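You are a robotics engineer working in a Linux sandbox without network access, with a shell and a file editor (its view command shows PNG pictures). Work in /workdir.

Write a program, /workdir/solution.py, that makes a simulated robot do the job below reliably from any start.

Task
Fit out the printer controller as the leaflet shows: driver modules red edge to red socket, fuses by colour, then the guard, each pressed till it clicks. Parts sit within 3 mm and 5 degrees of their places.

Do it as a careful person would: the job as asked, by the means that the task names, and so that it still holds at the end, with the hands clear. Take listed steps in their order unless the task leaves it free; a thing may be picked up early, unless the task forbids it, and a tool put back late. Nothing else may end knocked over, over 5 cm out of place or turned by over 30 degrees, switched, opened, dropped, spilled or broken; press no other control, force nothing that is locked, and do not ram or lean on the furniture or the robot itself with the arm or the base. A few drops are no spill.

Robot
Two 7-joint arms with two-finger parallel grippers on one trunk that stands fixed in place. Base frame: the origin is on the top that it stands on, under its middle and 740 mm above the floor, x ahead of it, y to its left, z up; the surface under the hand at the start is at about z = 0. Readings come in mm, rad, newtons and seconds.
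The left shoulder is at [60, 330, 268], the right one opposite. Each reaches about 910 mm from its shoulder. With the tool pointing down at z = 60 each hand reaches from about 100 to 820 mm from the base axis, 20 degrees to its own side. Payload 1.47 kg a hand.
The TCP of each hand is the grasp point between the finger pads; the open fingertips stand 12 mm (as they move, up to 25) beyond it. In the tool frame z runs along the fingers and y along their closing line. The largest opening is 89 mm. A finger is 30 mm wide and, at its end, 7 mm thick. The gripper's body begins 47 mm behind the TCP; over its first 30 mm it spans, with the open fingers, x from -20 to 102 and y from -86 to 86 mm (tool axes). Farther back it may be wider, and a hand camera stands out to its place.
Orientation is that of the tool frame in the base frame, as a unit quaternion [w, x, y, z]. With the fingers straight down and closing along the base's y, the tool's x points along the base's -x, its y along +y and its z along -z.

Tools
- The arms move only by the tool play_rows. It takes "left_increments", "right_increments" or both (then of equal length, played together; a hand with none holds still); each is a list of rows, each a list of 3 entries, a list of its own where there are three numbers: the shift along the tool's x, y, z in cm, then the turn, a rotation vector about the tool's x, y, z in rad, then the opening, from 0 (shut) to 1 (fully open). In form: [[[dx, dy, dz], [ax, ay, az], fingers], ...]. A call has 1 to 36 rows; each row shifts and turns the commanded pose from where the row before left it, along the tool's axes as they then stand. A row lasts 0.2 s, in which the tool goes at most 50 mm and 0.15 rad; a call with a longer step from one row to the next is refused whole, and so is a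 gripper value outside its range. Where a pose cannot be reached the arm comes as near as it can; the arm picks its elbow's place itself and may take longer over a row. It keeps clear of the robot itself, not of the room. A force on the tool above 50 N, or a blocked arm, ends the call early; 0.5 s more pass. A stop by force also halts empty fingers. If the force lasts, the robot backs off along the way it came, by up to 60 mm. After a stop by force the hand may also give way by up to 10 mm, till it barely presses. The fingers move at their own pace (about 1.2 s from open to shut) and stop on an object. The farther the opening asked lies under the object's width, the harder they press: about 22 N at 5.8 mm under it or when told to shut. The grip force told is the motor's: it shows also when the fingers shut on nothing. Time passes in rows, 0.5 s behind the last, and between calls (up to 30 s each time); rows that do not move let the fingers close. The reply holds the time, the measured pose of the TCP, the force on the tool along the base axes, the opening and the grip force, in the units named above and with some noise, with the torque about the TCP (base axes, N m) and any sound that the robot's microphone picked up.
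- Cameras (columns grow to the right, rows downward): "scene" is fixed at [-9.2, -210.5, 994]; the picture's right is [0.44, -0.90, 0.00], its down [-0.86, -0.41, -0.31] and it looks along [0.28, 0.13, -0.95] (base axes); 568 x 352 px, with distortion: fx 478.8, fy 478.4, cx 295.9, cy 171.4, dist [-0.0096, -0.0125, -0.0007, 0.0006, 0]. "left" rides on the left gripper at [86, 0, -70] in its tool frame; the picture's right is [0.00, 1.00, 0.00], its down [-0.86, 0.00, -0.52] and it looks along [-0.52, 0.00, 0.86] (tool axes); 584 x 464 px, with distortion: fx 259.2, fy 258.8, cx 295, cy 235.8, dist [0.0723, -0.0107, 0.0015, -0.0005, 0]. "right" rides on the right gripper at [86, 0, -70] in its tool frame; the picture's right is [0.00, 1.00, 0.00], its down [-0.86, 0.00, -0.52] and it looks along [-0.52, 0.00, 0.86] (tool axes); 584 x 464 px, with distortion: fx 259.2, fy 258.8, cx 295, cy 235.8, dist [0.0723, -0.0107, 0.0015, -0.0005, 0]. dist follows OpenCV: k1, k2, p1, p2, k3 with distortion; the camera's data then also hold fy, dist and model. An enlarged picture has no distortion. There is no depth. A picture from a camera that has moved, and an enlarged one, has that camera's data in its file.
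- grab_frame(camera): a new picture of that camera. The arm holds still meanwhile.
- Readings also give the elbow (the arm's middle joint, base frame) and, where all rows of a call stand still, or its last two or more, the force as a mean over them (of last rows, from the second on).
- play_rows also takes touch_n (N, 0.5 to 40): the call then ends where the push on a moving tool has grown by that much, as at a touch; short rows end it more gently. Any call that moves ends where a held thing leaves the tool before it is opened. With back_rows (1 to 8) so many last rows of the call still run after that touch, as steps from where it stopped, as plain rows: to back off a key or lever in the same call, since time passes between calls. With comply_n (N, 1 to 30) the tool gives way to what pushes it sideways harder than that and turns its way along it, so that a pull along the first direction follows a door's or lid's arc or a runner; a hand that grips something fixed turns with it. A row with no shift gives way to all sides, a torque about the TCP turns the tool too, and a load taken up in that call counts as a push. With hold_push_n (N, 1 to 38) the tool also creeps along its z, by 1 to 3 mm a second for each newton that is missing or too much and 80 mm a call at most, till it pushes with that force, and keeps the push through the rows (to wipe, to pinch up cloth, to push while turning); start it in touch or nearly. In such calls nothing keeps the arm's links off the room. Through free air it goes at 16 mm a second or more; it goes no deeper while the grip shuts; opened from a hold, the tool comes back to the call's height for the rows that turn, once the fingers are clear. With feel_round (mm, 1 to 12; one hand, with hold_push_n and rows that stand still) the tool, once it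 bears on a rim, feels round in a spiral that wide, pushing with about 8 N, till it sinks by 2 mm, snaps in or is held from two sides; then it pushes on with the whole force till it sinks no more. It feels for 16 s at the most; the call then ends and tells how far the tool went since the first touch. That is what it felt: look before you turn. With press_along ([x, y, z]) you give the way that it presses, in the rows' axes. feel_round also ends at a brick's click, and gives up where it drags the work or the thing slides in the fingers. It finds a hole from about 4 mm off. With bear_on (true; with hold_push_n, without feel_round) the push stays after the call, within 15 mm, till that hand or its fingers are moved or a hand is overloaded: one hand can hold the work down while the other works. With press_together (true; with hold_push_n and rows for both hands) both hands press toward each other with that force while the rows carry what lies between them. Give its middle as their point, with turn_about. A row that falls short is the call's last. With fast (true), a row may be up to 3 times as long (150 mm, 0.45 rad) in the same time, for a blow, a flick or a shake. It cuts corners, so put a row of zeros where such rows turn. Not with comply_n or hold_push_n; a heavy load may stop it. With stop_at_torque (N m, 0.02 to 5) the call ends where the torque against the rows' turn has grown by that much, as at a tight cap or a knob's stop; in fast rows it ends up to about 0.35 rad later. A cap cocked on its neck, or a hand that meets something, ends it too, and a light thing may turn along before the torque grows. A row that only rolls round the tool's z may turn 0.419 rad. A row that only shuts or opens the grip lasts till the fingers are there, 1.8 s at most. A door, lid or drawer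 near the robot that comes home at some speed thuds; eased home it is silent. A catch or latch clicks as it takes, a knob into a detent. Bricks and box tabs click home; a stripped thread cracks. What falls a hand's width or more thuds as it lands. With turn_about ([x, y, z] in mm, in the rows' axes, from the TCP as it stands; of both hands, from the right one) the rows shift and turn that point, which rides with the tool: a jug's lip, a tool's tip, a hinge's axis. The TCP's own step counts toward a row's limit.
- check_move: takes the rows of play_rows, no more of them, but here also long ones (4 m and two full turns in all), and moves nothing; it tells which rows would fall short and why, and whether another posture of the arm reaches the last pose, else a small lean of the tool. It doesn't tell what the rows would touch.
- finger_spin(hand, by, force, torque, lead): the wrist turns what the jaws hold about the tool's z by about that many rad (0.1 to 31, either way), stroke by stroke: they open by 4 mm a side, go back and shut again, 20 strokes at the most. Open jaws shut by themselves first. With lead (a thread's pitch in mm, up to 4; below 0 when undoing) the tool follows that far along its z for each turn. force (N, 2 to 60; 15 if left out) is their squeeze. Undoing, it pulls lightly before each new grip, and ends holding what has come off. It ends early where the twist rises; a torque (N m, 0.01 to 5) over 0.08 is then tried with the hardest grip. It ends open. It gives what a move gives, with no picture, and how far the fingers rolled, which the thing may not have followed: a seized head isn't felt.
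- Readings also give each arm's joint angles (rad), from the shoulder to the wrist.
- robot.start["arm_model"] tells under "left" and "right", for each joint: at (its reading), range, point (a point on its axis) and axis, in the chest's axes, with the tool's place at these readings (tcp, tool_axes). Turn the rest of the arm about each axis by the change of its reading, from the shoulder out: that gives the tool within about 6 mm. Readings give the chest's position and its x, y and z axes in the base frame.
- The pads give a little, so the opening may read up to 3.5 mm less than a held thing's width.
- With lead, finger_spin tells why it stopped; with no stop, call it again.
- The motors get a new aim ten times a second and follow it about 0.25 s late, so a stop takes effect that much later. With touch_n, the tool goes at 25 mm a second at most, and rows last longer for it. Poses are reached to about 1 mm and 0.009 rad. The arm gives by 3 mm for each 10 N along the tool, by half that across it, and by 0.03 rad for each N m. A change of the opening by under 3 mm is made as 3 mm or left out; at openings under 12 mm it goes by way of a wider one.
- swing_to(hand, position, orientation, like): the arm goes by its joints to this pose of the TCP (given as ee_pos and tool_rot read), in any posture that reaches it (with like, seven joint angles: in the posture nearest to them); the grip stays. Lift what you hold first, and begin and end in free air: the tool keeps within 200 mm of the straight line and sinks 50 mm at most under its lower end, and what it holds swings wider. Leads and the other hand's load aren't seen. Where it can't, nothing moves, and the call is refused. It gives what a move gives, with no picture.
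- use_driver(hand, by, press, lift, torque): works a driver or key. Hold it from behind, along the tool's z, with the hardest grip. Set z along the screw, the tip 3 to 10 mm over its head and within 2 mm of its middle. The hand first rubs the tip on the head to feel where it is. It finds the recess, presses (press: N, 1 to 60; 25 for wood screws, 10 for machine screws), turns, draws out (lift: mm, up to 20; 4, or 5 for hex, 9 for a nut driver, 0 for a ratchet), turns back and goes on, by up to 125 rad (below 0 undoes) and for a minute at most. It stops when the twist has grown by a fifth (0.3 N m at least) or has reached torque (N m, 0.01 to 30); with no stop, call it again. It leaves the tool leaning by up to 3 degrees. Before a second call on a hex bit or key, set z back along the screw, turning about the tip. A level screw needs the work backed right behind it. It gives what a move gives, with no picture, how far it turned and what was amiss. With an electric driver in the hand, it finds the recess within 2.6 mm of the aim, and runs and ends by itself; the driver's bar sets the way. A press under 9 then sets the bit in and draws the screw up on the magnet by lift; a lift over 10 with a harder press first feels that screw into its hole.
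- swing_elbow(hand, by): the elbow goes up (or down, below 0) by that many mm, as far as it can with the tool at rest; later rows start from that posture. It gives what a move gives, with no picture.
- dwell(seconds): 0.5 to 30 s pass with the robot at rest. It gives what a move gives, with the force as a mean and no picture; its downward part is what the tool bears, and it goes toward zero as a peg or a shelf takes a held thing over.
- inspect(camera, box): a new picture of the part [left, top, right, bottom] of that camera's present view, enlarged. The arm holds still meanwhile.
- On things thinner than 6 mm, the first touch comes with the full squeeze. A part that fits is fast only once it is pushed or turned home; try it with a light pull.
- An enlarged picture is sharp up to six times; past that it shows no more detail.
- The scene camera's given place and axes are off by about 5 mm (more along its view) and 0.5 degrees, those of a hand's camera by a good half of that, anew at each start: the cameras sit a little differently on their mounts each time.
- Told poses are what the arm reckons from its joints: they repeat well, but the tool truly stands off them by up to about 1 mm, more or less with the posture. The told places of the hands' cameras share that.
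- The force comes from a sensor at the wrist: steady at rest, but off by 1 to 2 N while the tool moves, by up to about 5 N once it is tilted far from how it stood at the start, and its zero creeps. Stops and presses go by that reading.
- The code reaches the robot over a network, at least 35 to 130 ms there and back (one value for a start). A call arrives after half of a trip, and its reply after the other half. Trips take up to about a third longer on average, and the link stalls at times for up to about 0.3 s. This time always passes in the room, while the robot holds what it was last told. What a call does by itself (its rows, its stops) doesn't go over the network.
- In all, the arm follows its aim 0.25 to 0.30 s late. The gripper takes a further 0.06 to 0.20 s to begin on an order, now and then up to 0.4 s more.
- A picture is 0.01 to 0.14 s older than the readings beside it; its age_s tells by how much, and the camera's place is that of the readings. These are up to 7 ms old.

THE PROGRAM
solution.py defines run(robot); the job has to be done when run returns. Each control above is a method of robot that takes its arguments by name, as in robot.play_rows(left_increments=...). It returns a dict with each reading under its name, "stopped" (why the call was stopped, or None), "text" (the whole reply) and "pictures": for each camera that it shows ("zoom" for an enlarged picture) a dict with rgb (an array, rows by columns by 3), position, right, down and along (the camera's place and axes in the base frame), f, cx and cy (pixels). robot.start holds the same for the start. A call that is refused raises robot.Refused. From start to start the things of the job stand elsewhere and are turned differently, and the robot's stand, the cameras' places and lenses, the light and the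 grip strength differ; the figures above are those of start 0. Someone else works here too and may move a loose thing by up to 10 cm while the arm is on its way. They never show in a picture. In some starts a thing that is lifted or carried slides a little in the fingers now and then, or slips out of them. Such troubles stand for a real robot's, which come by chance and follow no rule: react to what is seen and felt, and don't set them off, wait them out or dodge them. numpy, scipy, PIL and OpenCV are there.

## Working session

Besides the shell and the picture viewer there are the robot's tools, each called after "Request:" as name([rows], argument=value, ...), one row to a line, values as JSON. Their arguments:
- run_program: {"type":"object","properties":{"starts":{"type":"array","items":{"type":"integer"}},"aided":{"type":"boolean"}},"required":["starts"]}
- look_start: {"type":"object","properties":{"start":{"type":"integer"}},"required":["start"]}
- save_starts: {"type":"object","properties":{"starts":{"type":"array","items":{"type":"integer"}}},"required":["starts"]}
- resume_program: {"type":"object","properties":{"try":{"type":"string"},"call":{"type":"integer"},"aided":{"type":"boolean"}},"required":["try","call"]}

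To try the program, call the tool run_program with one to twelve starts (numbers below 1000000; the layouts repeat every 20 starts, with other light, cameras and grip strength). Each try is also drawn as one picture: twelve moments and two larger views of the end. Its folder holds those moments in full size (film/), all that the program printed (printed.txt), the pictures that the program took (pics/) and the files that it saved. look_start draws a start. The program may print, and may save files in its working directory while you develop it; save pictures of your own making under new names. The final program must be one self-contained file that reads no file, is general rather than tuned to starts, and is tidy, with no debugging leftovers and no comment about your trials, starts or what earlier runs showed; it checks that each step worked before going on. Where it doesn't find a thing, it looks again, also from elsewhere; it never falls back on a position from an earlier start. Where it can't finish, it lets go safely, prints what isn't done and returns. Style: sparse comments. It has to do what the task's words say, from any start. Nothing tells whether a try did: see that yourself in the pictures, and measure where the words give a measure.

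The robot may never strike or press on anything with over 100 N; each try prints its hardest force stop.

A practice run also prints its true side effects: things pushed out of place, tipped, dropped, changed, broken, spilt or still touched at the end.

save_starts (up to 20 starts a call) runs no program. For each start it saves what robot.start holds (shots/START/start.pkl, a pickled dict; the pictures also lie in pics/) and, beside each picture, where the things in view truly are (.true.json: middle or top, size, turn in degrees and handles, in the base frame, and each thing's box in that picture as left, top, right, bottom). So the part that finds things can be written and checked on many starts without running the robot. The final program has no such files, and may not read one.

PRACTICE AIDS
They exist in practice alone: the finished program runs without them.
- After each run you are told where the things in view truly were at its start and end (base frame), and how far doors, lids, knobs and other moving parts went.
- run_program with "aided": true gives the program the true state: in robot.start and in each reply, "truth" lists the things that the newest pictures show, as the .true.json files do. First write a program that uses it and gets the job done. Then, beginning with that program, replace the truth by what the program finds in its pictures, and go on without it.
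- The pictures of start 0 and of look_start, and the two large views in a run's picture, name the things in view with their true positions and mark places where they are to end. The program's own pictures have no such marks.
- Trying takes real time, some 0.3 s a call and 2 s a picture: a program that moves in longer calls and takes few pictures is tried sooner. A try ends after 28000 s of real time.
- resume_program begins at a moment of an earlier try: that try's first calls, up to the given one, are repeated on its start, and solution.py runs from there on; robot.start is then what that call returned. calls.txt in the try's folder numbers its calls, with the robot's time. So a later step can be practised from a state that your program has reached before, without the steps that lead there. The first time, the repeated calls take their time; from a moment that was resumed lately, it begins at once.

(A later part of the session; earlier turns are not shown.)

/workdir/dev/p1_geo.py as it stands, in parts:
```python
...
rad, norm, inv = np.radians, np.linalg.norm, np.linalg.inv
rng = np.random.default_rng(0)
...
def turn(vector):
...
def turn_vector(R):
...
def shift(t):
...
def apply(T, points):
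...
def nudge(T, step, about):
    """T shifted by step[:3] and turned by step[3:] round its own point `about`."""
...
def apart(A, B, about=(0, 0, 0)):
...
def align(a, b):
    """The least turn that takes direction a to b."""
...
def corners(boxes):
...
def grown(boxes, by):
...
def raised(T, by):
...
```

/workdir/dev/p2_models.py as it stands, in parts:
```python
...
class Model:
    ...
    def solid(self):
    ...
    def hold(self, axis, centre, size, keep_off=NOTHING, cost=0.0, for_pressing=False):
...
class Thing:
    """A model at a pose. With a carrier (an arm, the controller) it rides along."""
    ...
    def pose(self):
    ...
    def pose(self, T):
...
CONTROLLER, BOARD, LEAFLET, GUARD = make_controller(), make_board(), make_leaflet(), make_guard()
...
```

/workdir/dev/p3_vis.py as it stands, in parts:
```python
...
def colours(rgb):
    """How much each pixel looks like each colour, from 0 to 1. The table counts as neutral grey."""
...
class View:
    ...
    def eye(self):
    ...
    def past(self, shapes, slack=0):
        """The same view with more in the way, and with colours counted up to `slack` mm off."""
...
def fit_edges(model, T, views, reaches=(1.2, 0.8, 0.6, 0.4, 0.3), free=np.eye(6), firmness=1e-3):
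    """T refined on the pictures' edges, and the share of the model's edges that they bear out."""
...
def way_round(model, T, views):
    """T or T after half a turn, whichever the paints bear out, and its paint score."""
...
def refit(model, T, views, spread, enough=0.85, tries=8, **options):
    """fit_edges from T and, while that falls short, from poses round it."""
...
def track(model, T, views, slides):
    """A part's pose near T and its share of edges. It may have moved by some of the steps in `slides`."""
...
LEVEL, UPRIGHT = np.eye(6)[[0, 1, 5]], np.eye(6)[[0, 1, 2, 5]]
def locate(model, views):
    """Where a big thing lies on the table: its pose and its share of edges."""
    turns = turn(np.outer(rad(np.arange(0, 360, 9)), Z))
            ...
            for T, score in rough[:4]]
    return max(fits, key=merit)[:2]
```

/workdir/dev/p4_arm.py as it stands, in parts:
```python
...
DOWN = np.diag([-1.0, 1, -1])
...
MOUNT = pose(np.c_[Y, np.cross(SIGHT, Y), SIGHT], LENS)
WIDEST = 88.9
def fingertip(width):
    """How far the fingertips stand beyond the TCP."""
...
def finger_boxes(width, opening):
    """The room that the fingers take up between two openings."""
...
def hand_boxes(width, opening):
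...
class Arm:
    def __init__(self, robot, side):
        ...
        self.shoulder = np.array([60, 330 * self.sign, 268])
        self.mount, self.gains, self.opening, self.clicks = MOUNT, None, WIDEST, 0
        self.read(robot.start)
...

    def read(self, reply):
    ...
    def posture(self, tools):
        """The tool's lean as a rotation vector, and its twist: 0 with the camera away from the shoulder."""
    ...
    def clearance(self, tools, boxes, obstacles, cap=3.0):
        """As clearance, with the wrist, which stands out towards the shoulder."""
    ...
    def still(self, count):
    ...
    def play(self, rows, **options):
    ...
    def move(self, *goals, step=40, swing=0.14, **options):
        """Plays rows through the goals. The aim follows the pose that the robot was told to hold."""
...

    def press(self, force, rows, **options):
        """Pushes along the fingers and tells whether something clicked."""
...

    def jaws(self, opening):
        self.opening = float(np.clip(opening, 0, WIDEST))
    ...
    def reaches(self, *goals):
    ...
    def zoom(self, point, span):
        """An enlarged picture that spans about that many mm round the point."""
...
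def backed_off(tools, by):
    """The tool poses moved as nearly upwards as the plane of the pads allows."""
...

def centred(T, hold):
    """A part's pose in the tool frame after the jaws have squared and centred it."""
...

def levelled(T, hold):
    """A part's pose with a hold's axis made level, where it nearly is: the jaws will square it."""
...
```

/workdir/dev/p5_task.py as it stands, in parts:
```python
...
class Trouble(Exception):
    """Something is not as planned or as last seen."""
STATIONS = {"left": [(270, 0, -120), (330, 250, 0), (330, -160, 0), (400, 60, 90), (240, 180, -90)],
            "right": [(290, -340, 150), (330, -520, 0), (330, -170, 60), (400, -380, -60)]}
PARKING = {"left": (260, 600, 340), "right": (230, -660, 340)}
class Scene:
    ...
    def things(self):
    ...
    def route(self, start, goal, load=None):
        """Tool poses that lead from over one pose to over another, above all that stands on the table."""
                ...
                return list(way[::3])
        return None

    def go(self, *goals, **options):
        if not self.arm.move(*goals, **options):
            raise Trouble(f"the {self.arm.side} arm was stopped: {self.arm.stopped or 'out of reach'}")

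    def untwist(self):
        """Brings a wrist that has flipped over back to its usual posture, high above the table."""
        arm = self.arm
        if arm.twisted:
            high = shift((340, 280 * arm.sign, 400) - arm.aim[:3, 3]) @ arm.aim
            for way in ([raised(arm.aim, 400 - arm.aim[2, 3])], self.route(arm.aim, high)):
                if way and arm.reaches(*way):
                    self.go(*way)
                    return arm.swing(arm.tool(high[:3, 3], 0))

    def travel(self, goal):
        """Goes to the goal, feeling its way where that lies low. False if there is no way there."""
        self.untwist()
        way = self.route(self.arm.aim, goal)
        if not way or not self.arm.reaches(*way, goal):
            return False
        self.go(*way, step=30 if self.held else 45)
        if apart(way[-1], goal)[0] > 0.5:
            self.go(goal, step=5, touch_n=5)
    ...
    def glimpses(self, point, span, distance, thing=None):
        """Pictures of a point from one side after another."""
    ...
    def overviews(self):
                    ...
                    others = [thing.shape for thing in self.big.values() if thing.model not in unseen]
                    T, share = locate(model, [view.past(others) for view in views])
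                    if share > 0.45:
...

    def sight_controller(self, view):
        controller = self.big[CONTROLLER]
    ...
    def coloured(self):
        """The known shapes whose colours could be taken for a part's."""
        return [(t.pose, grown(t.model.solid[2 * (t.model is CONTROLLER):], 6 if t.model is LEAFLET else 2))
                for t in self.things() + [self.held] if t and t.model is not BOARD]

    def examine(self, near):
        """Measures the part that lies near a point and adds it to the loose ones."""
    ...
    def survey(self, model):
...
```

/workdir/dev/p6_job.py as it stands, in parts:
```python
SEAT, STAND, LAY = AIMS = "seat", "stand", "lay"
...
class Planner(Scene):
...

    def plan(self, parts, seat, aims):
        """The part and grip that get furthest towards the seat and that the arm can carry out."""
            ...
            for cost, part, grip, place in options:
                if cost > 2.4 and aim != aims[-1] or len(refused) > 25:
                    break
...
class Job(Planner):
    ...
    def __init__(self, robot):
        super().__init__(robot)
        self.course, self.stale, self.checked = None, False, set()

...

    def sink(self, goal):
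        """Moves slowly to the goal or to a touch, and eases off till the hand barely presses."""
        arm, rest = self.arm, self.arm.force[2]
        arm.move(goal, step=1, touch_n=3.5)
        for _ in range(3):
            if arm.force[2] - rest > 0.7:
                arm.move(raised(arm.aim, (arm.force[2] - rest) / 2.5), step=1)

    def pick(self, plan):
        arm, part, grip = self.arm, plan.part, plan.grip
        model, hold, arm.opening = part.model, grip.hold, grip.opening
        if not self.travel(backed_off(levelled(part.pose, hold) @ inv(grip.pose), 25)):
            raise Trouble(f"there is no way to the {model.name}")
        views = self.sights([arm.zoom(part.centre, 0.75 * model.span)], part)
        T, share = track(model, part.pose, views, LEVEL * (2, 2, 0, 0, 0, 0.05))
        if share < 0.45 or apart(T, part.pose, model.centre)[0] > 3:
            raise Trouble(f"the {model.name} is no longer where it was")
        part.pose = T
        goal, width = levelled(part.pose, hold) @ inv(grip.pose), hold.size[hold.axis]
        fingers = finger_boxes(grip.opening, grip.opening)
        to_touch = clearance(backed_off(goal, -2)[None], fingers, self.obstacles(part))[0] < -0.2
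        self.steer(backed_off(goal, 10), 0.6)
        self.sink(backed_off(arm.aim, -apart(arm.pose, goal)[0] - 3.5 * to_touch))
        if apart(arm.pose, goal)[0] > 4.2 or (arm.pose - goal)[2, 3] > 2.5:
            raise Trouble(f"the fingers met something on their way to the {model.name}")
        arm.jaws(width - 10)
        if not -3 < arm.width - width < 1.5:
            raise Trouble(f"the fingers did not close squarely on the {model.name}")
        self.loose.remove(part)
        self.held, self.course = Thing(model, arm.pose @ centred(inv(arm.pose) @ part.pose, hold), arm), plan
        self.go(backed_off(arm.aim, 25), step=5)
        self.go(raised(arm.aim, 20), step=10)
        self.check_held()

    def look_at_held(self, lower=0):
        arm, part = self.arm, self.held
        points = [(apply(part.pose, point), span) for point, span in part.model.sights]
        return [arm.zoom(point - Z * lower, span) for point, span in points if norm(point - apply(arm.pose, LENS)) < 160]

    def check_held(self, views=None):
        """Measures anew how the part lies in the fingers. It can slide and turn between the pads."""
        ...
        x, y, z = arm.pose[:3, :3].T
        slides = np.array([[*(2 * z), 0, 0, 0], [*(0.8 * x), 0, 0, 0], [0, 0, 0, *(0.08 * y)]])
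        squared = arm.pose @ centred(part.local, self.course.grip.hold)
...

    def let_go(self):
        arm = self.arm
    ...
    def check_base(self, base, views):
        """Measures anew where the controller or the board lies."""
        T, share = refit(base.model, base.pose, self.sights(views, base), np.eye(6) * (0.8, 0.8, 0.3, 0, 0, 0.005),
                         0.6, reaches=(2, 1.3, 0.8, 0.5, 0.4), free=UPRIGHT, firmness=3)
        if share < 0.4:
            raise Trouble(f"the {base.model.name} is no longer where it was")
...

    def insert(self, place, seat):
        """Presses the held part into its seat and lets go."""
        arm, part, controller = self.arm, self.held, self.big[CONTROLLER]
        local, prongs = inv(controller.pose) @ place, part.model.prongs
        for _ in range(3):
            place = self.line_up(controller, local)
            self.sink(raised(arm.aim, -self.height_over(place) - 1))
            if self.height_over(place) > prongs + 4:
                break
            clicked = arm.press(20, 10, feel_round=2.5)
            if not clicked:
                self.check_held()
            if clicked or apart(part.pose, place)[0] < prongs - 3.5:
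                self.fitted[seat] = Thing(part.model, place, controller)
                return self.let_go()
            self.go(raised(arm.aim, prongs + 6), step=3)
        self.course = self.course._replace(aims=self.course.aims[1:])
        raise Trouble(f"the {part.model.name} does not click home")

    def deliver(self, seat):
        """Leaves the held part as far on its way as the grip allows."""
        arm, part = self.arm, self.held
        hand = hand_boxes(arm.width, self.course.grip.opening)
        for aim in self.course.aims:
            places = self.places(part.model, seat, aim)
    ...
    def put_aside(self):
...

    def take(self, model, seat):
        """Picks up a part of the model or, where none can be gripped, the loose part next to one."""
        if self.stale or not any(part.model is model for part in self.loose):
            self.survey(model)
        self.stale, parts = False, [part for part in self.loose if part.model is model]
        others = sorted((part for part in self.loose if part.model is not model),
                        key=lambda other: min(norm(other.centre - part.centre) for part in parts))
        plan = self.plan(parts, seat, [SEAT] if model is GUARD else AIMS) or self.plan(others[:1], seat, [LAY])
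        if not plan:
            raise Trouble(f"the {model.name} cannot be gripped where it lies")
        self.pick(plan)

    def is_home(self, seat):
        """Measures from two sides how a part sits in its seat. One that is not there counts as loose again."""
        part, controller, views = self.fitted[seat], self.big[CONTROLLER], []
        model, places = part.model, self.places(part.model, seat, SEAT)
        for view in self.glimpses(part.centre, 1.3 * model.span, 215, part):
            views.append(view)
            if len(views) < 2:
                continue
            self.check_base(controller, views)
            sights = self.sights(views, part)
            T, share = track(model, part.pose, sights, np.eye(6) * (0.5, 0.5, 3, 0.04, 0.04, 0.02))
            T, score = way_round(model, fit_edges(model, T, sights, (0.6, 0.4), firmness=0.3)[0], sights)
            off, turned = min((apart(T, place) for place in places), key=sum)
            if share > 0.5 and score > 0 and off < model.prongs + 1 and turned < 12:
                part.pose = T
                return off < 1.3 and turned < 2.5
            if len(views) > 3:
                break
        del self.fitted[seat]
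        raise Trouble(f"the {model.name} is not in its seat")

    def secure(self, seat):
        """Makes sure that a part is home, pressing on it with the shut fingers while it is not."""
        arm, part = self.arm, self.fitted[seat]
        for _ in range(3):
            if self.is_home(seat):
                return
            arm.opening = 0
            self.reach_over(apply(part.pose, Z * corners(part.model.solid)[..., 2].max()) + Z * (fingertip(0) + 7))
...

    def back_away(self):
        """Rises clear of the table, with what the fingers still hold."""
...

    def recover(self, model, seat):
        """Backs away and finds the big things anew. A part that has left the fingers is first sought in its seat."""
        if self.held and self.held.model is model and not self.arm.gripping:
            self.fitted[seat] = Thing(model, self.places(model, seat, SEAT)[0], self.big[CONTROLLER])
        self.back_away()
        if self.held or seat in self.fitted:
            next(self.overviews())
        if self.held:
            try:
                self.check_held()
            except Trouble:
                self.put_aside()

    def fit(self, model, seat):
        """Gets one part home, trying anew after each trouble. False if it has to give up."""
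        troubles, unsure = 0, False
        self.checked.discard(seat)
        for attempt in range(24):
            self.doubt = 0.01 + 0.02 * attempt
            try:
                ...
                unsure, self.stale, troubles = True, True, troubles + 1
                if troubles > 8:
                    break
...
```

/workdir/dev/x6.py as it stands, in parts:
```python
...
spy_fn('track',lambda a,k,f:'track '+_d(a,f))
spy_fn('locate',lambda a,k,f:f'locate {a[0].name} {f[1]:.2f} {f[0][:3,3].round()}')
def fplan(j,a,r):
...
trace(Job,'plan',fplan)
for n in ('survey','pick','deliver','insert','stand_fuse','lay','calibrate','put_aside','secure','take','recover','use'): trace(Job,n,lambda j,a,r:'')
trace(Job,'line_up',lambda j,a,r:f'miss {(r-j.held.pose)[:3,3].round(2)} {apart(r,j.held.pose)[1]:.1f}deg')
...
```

View /workdir/v/a.png

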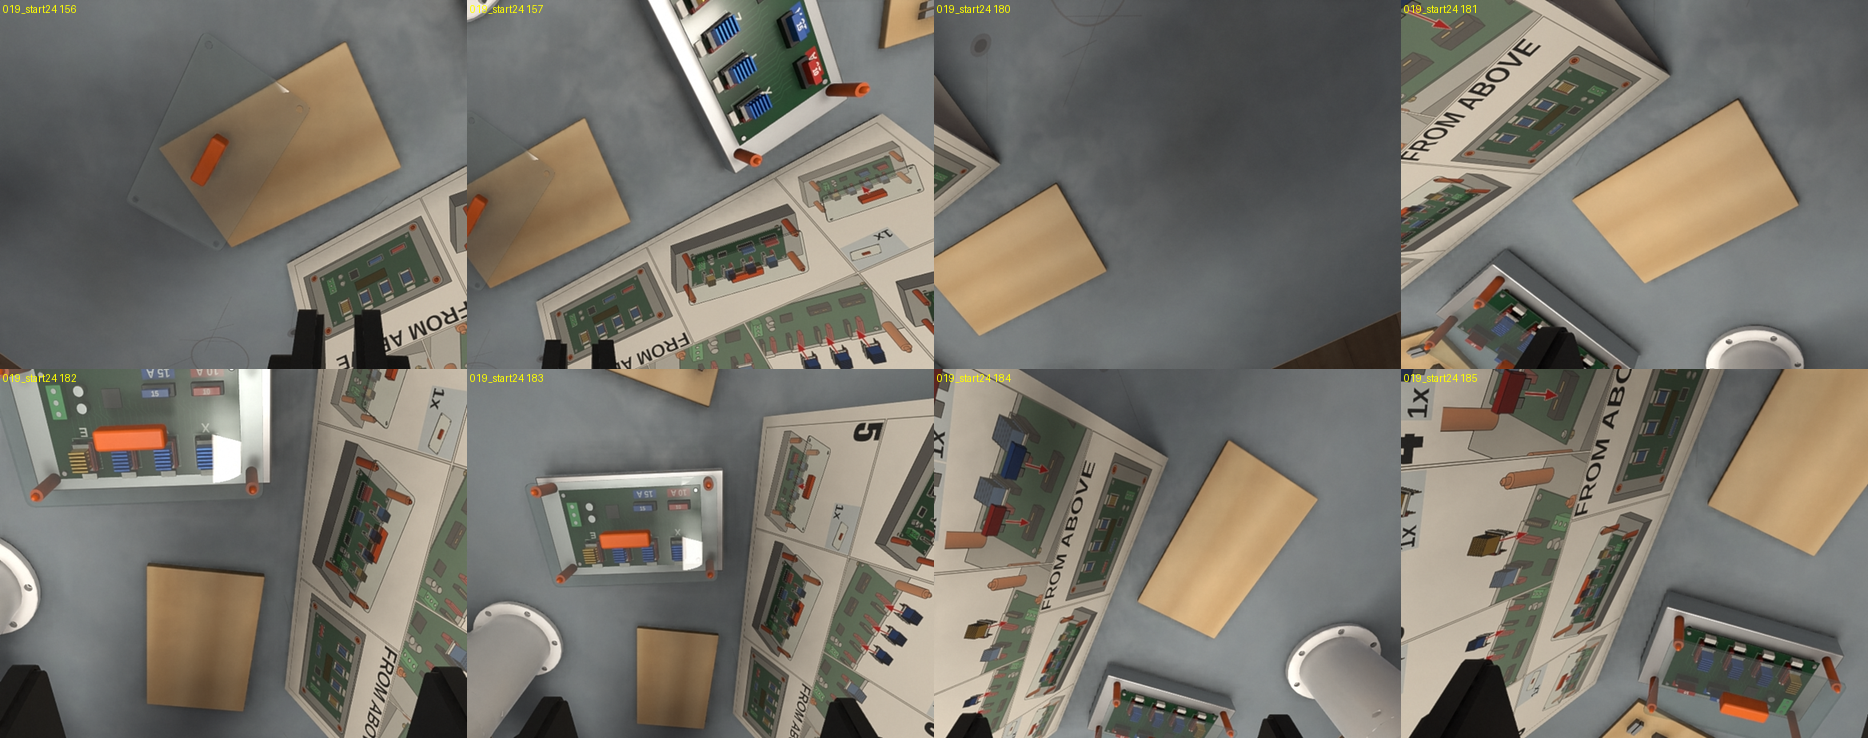

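```bash
cd /workdir/dev; cp -r /workdir/dev /workdir/dev_bak19; python3 - <<'E'
def sub(fn,*pairs):
    s=open(fn).read()
    for a,b in pairs:
        if isinstance(a,tuple):
            i=s.index(a[0]); k=s.index(a[1],i) if a[1] else len(s); s=s[:i]+b+s[k:]
        else:
            assert s.count(a)==1,(fn,a,s.count(a)); s=s.replace(a,b)
    open(fn,'w').write(s)
open('ed.py','w').write('''def sub(fn,*pairs):
    s=open(fn).read()
    for a,b in pairs:
        if isinstance(a,tuple):
            i=s.index(a[0]); k=s.index(a[1],i) if a[1] else len(s); s=s[:i]+b+s[k:]
        else:
            assert s.count(a)==1,(fn,a,s.count(a)); s=s.replace(a,b)
    open(fn,'w').write(s)
''')
sub('p4_arm.py',
(("    def press(self","    def jaws("),'''    def bear(self, force, rest):
        """Steps the aim till the tool pushes down that hard and nothing pushes it aside. `rest` is the free reading."""
        for _ in range(14):
            felt = self.force - rest
            if abs(felt[2] - force) < 0.6 + 0.05 * force and norm(felt[:2]) < 2 + 0.1 * force:
                break
            step = np.r_[np.clip(felt[:2] / 9, -0.6, 0.6), np.clip((felt[2] - force) / 2.8, -1.6, 3)]
            self.move(shift(step) @ self.aim, step=1)

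    def feel_round(self):
        self.play(self.still(10), hold_push_n=20, feel_round=2.5)
        self.aim = self.pose

'''),
("self.mount, self.gains, self.opening, self.clicks = MOUNT, None, WIDEST, 0","self.mount, self.gains, self.opening, self.clicks, self.middle = MOUNT, None, WIDEST, 0, 0.0"),
(("def centred(","def levelled("),'''def centred(T, hold, middle):
    """A part's pose in the tool frame after the jaws have squared it and brought it to their middle."""
    axis = T[:3, hold.axis]
    T = nudge(T, np.r_[0, 0, 0, turn_vector(align(axis, Y * np.sign(axis[1])))], hold.centre)
    return shift(Y * (middle - apply(T, hold.centre)[1])) @ T


'''))
sub('p3_vis.py',
('''    """Where a big thing lies on the table: its pose and its share of edges."""''','''    """Where a big thing lies on the table: its pose, its share of edges and its paint score."""'''),
("return max(fits, key=merit)[:2]","return max(fits, key=merit)"))
sub('p5_task.py',
('"right": [(290, -340, 150), (330, -520, 0), (330, -170, 60), (400, -380, -60)]','"right": [(300, -190, 60), (290, -400, 150), (330, -520, 0), (400, -380, -60)]'),
(("                    T, share = locate(","    def sight_controller"),'''                    T, share, score = locate(model, [view.past(others) for view in views])
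                    if share > 0.45 and score > 8:
                        known = self.big.setdefault(model, Thing(model, T))
                        if max(apart(known.pose, T)) > 2.5:
                            known.pose = T
                        unseen.remove(model)
                # The guard, lying on the controller, washes out its colours.
                if not unseen or arm is self.right and len(views) > 2:
                    yield views
        if unseen:
            raise Trouble(f"the {unseen[0].name} is not to be seen")

'''),
(("        return [(t.pose, grown(t.model.solid[2","    def examine"),'''        prints = {CONTROLLER: grown(CONTROLLER.solid[2:], 2), BOARD: BOARD.solid[:1] * (1, 1, 9, 1, 1, 1),
                  LEAFLET: np.array([[0, 165, -45, 216, 140, 51.0]])}
        return [(t.pose, prints.get(t.model, grown(t.model.solid, 2))) for t in self.things() + [self.held] if t]

'''))
sub('p6_job.py',
('''    def plan(self, parts, seat, aims):''','''    def plan(self, parts, seat, aims, worst=np.inf):'''),
("if cost > 2.4 and aim != aims[-1] or len(refused) > 25:","if cost > (worst if aim == aims[-1] else 2.4) or len(refused) > 25:"),
('''        return None


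class Job''','''        return None

    def shoves(self, part):
        """Strokes of the shut fingers that push a part out into free room: cost, first and last tool pose."""
        obstacles, hand = self.obstacles(part), hand_boxes(0, 0)
        points = apply(part.pose, corners(part.model.solid)).reshape(-1, 3)
        low, high = points[:, 2].min(), points[:, 2].max()
        ways = turn(np.outer(rad(np.arange(0, 360, 15)), Z)) @ X
        for way in ways:
            path = shift(np.outer(np.arange(3, 31, 3), way) + 1.5 * Z) @ part.pose
            if clearance(path, part.model.solid, obstacles).min() < 0:
                continue
            ring = (part.centre + 30 * way + 25 * ways) * (1, 1, 0) + (low + 3) * Z
            crowded = np.mean(clearance(shift(ring), np.zeros((1, 6)), obstacles) < 0)
            behind = (part.centre - way * (((part.centre - points) @ way).max() + 2.5)) * (1, 1, 0)
            for quarter, aside, z in itertools.product(range(4), (0, 7, -7), np.arange(low + 1, high - 1.5, 1.5)):
                R = turn(Z * (np.arctan2(way[1], way[0]) + quarter * np.pi / 2)) @ DOWN
                at = behind - way * (7 if quarter % 2 else 15) + aside * np.cross(Z, way) + Z * (z + fingertip(0))
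                stroke = pose(R, at + np.outer(np.linspace(0, 32, 5), way))
                if abs(self.arm.posture(stroke[0])[1]) < 2.6 and self.arm.clearance(stroke, hand, obstacles).min() > 0.8:
                    yield crowded + (z - low) / (high - low) + abs(aside) / 20 + 0.2 * (quarter % 2 == 0), *stroke[::4]


class Job'''),
(("    def sink(self","    def look_at_held"),'''    def sink(self, goal):
        """Moves slowly to the goal or to a touch, and eases off till the hand barely presses."""
        arm, self.rest = self.arm, self.arm.force
        arm.move(goal, step=1, touch_n=3.5)
        for _ in range(3):
            if (arm.force - self.rest)[2] > 0.7:
                arm.move(raised(arm.aim, (arm.force - self.rest)[2] / 2.5), step=1)

    def hover(self, part, tool):
        """Goes to a tool pose near a part and sees whether it still lies there."""
        model = part.model
        if not self.travel(tool):
            raise Trouble(f"there is no way to the {model.name}")
        views = self.sights([self.arm.zoom(part.centre, 0.75 * model.span)], part)
        T, share = track(model, part.pose, views, LEVEL * (2, 2, 0, 0, 0, 0.05))
        if share < 0.45 or apart(T, part.pose, model.centre)[0] > 3:
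            raise Trouble(f"the {model.name} is no longer where it was")
        part.pose = T

    def shove(self, part):
        """Pushes a part that cannot be gripped well out into free room. False if there is no way to."""
        arm, arm.opening = self.arm, 0
        for _, first, last in sorted(self.shoves(part), key=lambda shove: shove[0] + rng.normal(0, self.doubt))[:20]:
            way = self.route(arm.aim, first)
            if way and arm.reaches(*way, first, last):
                self.hover(part, raised(first, 25))
                self.steer(raised(first, 10), 0.6)
                self.sink(raised(arm.aim, (first - arm.pose)[2, 3]))
                arm.move(shift((last - first)[:3, 3]) @ arm.aim, step=2, touch_n=3.5)
                self.go(shift((first - last)[:3, 3] / 10) @ arm.aim, raised(arm.aim, 25), step=5)
                self.loose.remove(part)
                self.examine(part.centre + (last - first)[:3, 3])
                return True
        return False

    def grasp(self, plan):
        arm, part, grip = self.arm, plan.part, plan.grip
        model, hold, arm.opening = part.model, grip.hold, grip.opening
        self.hover(part, backed_off(levelled(part.pose, hold) @ inv(grip.pose), 25))
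        goal, width = levelled(part.pose, hold) @ inv(grip.pose), hold.size[hold.axis]
        fingers = finger_boxes(grip.opening, grip.opening)
        to_touch = clearance(backed_off(goal, -2)[None], fingers, self.obstacles(part))[0] < -0.2
        self.steer(backed_off(goal, 10), 0.6)
        self.sink(backed_off(arm.aim, -apart(arm.pose, goal)[0] - 3.5 * to_touch))
        if apart(arm.pose, goal)[0] > 4.2 or (arm.pose - goal)[2, 3] > 2.5:
            raise Trouble(f"the fingers met something on their way to the {model.name}")
        arm.jaws(width - 10)
        if not -3 < arm.width - width < 1.5:
            raise Trouble(f"the fingers did not close squarely on the {model.name}")
        self.course = plan

    def pick(self, plan):
        arm, part = self.arm, plan.part
        self.grasp(plan)
        self.loose.remove(part)
        self.held = Thing(part.model, arm.pose @ centred(inv(arm.pose) @ part.pose, plan.grip.hold, arm.middle), arm)
        self.go(backed_off(arm.aim, 25), step=5)
        self.go(raised(arm.aim, 20), step=10)
        self.check_held()

'''),
(("        slides = np.array([[*(2 * z)","    def let_go"),'''        slides = np.array([[*(2 * z), 0, 0, 0], [*(0.8 * x), 0, 0, 0], [*(0.4 * y), 0, 0, 0], [0, 0, 0, *(0.08 * y)]])
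        squared = arm.pose @ centred(part.local, hold, arm.middle)
        T, share = track(part.model, squared, self.sights(views or self.look_at_held(), part), slides)
        if share < 0.42:
            raise Trouble(f"the {part.model.name} does not lie in the fingers as it should")
        if share > 0.7:
            arm.middle += 0.5 * (apply(inv(arm.pose) @ T, hold.centre)[1] - arm.middle)
        moved = norm(apply(T, corners(part.model.bulk)) - apply(part.pose, corners(part.model.bulk)), axis=2).max()
        part.pose = T if moved > 0.4 else arm.pose @ centred(part.local, hold, arm.middle)

'''),
('''        arm, part = self.arm, self.held
        if not arm.gripping:''','''        arm, part, hold = self.arm, self.held, self.course.grip.hold
        if not arm.gripping:'''),
(("        T, share = refit(base.model, base.pose","        if share < 0.4:"),'''        T, share = refit(base.model, base.pose, self.sights(views, base), UPRIGHT * (1.8, 1.8, 0.4, 0, 0, 0.008),
                         tries=20, reaches=(3, 2, 1.3, 0.8, 0.5, 0.4), free=UPRIGHT, firmness=3)
'''),
(("    def insert(self","    def deliver("),'''    def insert(self, place, seat):
        """Presses the held part into its seat and lets go. On the rim it first feels round for the holes."""
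        arm, part, controller = self.arm, self.held, self.big[CONTROLLER]
        local, prongs = inv(controller.pose) @ place, part.model.prongs
        for _ in range(3):
            place, clicks = self.line_up(controller, local), arm.clicks
            self.sink(raised(arm.aim, -self.height_over(place) - 1))
            if self.height_over(place) > prongs + 4:
                break
            arm.bear(6, self.rest)
            if self.height_over(place) > prongs - 2:
                arm.bear(1, self.rest)
                arm.feel_round()
            if arm.clicks == clicks and self.height_over(place) < prongs - 2 and apart(part.pose, place)[0] < prongs - 1:
                arm.bear(19, self.rest)
            arm.bear(1, self.rest)
            if arm.clicks > clicks:
                self.fitted[seat] = Thing(part.model, place, controller)
                return self.let_go()
            self.go(raised(arm.aim, prongs + 6), step=3)
        self.course = self.course._replace(aims=self.course.aims[1:])
        raise Trouble(f"the {part.model.name} does not click home")

'''),
(("    def take(self","    def back_away("),'''    def take(self, model, seat):
        """Picks up a part of the model or, where none can be gripped, makes room for that."""
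        if self.stale or not any(part.model is model for part in self.loose):
            self.survey(model)
        self.stale, parts = False, [part for part in self.loose if part.model is model]
        plan = self.plan(parts, seat, [SEAT]) if model is GUARD else self.plan(parts, seat, AIMS, 1.6)
        if not plan and model is not GUARD:
            if any(self.shove(part) for part in parts):
                return
            near = [other for other in self.loose if any(norm(other.centre - part.centre) < 45 for part in parts)]
            plan = self.plan(near, seat, [LAY])
        if not plan:
            raise Trouble(f"the {model.name} cannot be gripped where it lies")
        self.pick(plan)

    def is_home(self, seat):
        """Measures from two sides how a part sits in its seat. One that is not there counts as loose again."""
        part, controller, views = self.fitted[seat], self.big[CONTROLLER], []
        model = part.model
        for view in self.glimpses(part.centre, 1.3 * model.span, 215, part):
            if model is not GUARD:
                before = controller.pose
                self.check_base(controller, [view])
                for earlier in views:
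                    earlier.pose = controller.pose @ inv(before) @ earlier.pose
            views.append(view)
            if len(views) < 2:
                continue
            sights = self.sights(views, part)
            T, share = track(model, part.pose, sights, np.eye(6) * (1, 1, 3, 0.04, 0.04, 0.02))
            T, score = way_round(model, fit_edges(model, T, sights, (0.6, 0.4), firmness=0.3)[0], sights)
            place = min(self.places(model, seat, SEAT), key=lambda place: apart(T, place)[1])
            (off, turned), high = apart(T, place), (T - place)[2, 3]
            if share > 0.5 and score > 0 and high < model.prongs - 1.5 and off < model.prongs and turned < 12:
                part.pose = T
                return high < 1.6 and turned < 4.2 and (off < 2.9 or model is GUARD)
            if len(views) > 3:
                break
        del self.fitted[seat]
        raise Trouble(f"the {model.name} is not in its seat")

    def secure(self, seat):
        """Makes sure that a part is home, gripping it and pressing again while it is not."""
        part = self.fitted[seat]
        for _ in range(3):
            if self.is_home(seat):
                return
            plan = self.plan([part], seat, [SEAT])
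            if plan:
                self.grasp(plan)
                self.arm.bear(21, self.rest)
                self.arm.bear(1, self.rest)
                self.let_go()
        raise Trouble(f"the {part.model.name} does not go home")

'''),
(("    def recover(self","    def fit(self"),'''    def recover(self, model, seat):
        """Backs away and finds the big things anew. A part lost over its seat is first sought there."""
        if self.held and self.held.model is model and not self.arm.gripping:
            place = self.places(model, seat, SEAT)[0]
            if apart(self.held.pose, place)[0] < 40:
                self.fitted[seat] = Thing(model, place, self.big[CONTROLLER])
        self.back_away()
        if self.held and model is GUARD:
            self.put_aside()
        if self.held or seat in self.fitted:
            next(self.overviews())
        if self.held:
            try:
                self.check_held()
            except Trouble:
                self.put_aside()

'''),
("for attempt in range(24):\n            self.doubt = 0.01 + 0.02 * attempt","for attempt in range(36):\n            self.doubt = 0.01 + 0.015 * attempt"),
("if troubles > 8:","if troubles > 7:"),
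("self.course, self.stale, self.checked = None, False, set()","self.course, self.stale, self.checked, self.rest = None, False, set(), None"))
sub('x6.py',("{f[1]:.2f} {f[0][:3,3].round()}')","{f[1]:.2f} {f[2]:.0f} {f[0][:3,3].round()}')"),
("'take','recover','use')","'take','recover','use','shove')"))
E
cat > t_loc.py <<'E'
from t_common import *
for run,sets in (('019_start24',[(0,1),(150,151),(156,157),(194,195,196,197),(202,203,204,205),(178,179)]),('019_start25',[(0,1),(5,6)]),('019_start22',[(0,1)]),('019_start23',[(0,1)])):
    j=scene_of(run)
    for ids in sets:
        vs=[rv(j,run,i) for i in ids]; out=[]
        for m in (CONTROLLER,LEAFLET,BOARD) if ids[0]<20 else (CONTROLLER,):
            T,sh,sc=locate(m,[v.past([t.shape for t in j.big.values() if t.model is not m]) for v in vs]); out.append(f'{m.name} {sh:.2f} {sc:.0f} {T[:2,3].round()}')
        print(run,ids,out)
E
python3 t_loc.py
```

```text
019_start24 (0, 1) ['controller 0.80 118 [ 259. -156.]', 'leaflet 0.81 53 [ 395. -259.]', 'board 0.81 101 [283.  37.]']
019_start24 (150, 151) ['controller 0.78 19 [ 257. -156.]']
019_start24 (156, 157) ['controller 0.77 18 [ 257. -156.]']
019_start24 (194, 195, 196, 197) ['controller 0.42 8 [232. -52.]']
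019_start24 (202, 203, 204, 205) ['controller 0.31 8 [ 163. -180.]']
019_start24 (178, 179) ['controller 0.35 8 [203. -76.]']
019_start25 (0, 1) ['controller 0.73 62 [ 220. -141.]', 'leaflet 0.71 92 [ 353. -148.]', 'board 0.81 83 [242.  80.]']
019_start25 (5, 6) ['controller 0.71 60 [ 220. -141.]', 'leaflet 0.91 90 [ 355. -149.]', 'board 0.82 83 [242.  79.]']
019_start22 (0, 1) ['controller 0.69 192 [278. -72.]', 'leaflet 0.76 62 [ 425. -217.]', 'board 0.82 54 [288. 114.]']
019_start23 (0, 1) ['controller 0.91 148 [ 306. -183.]', 'leaflet 0.84 61 [ 423. -229.]', 'board 0.80 103 [294.  23.]']
```

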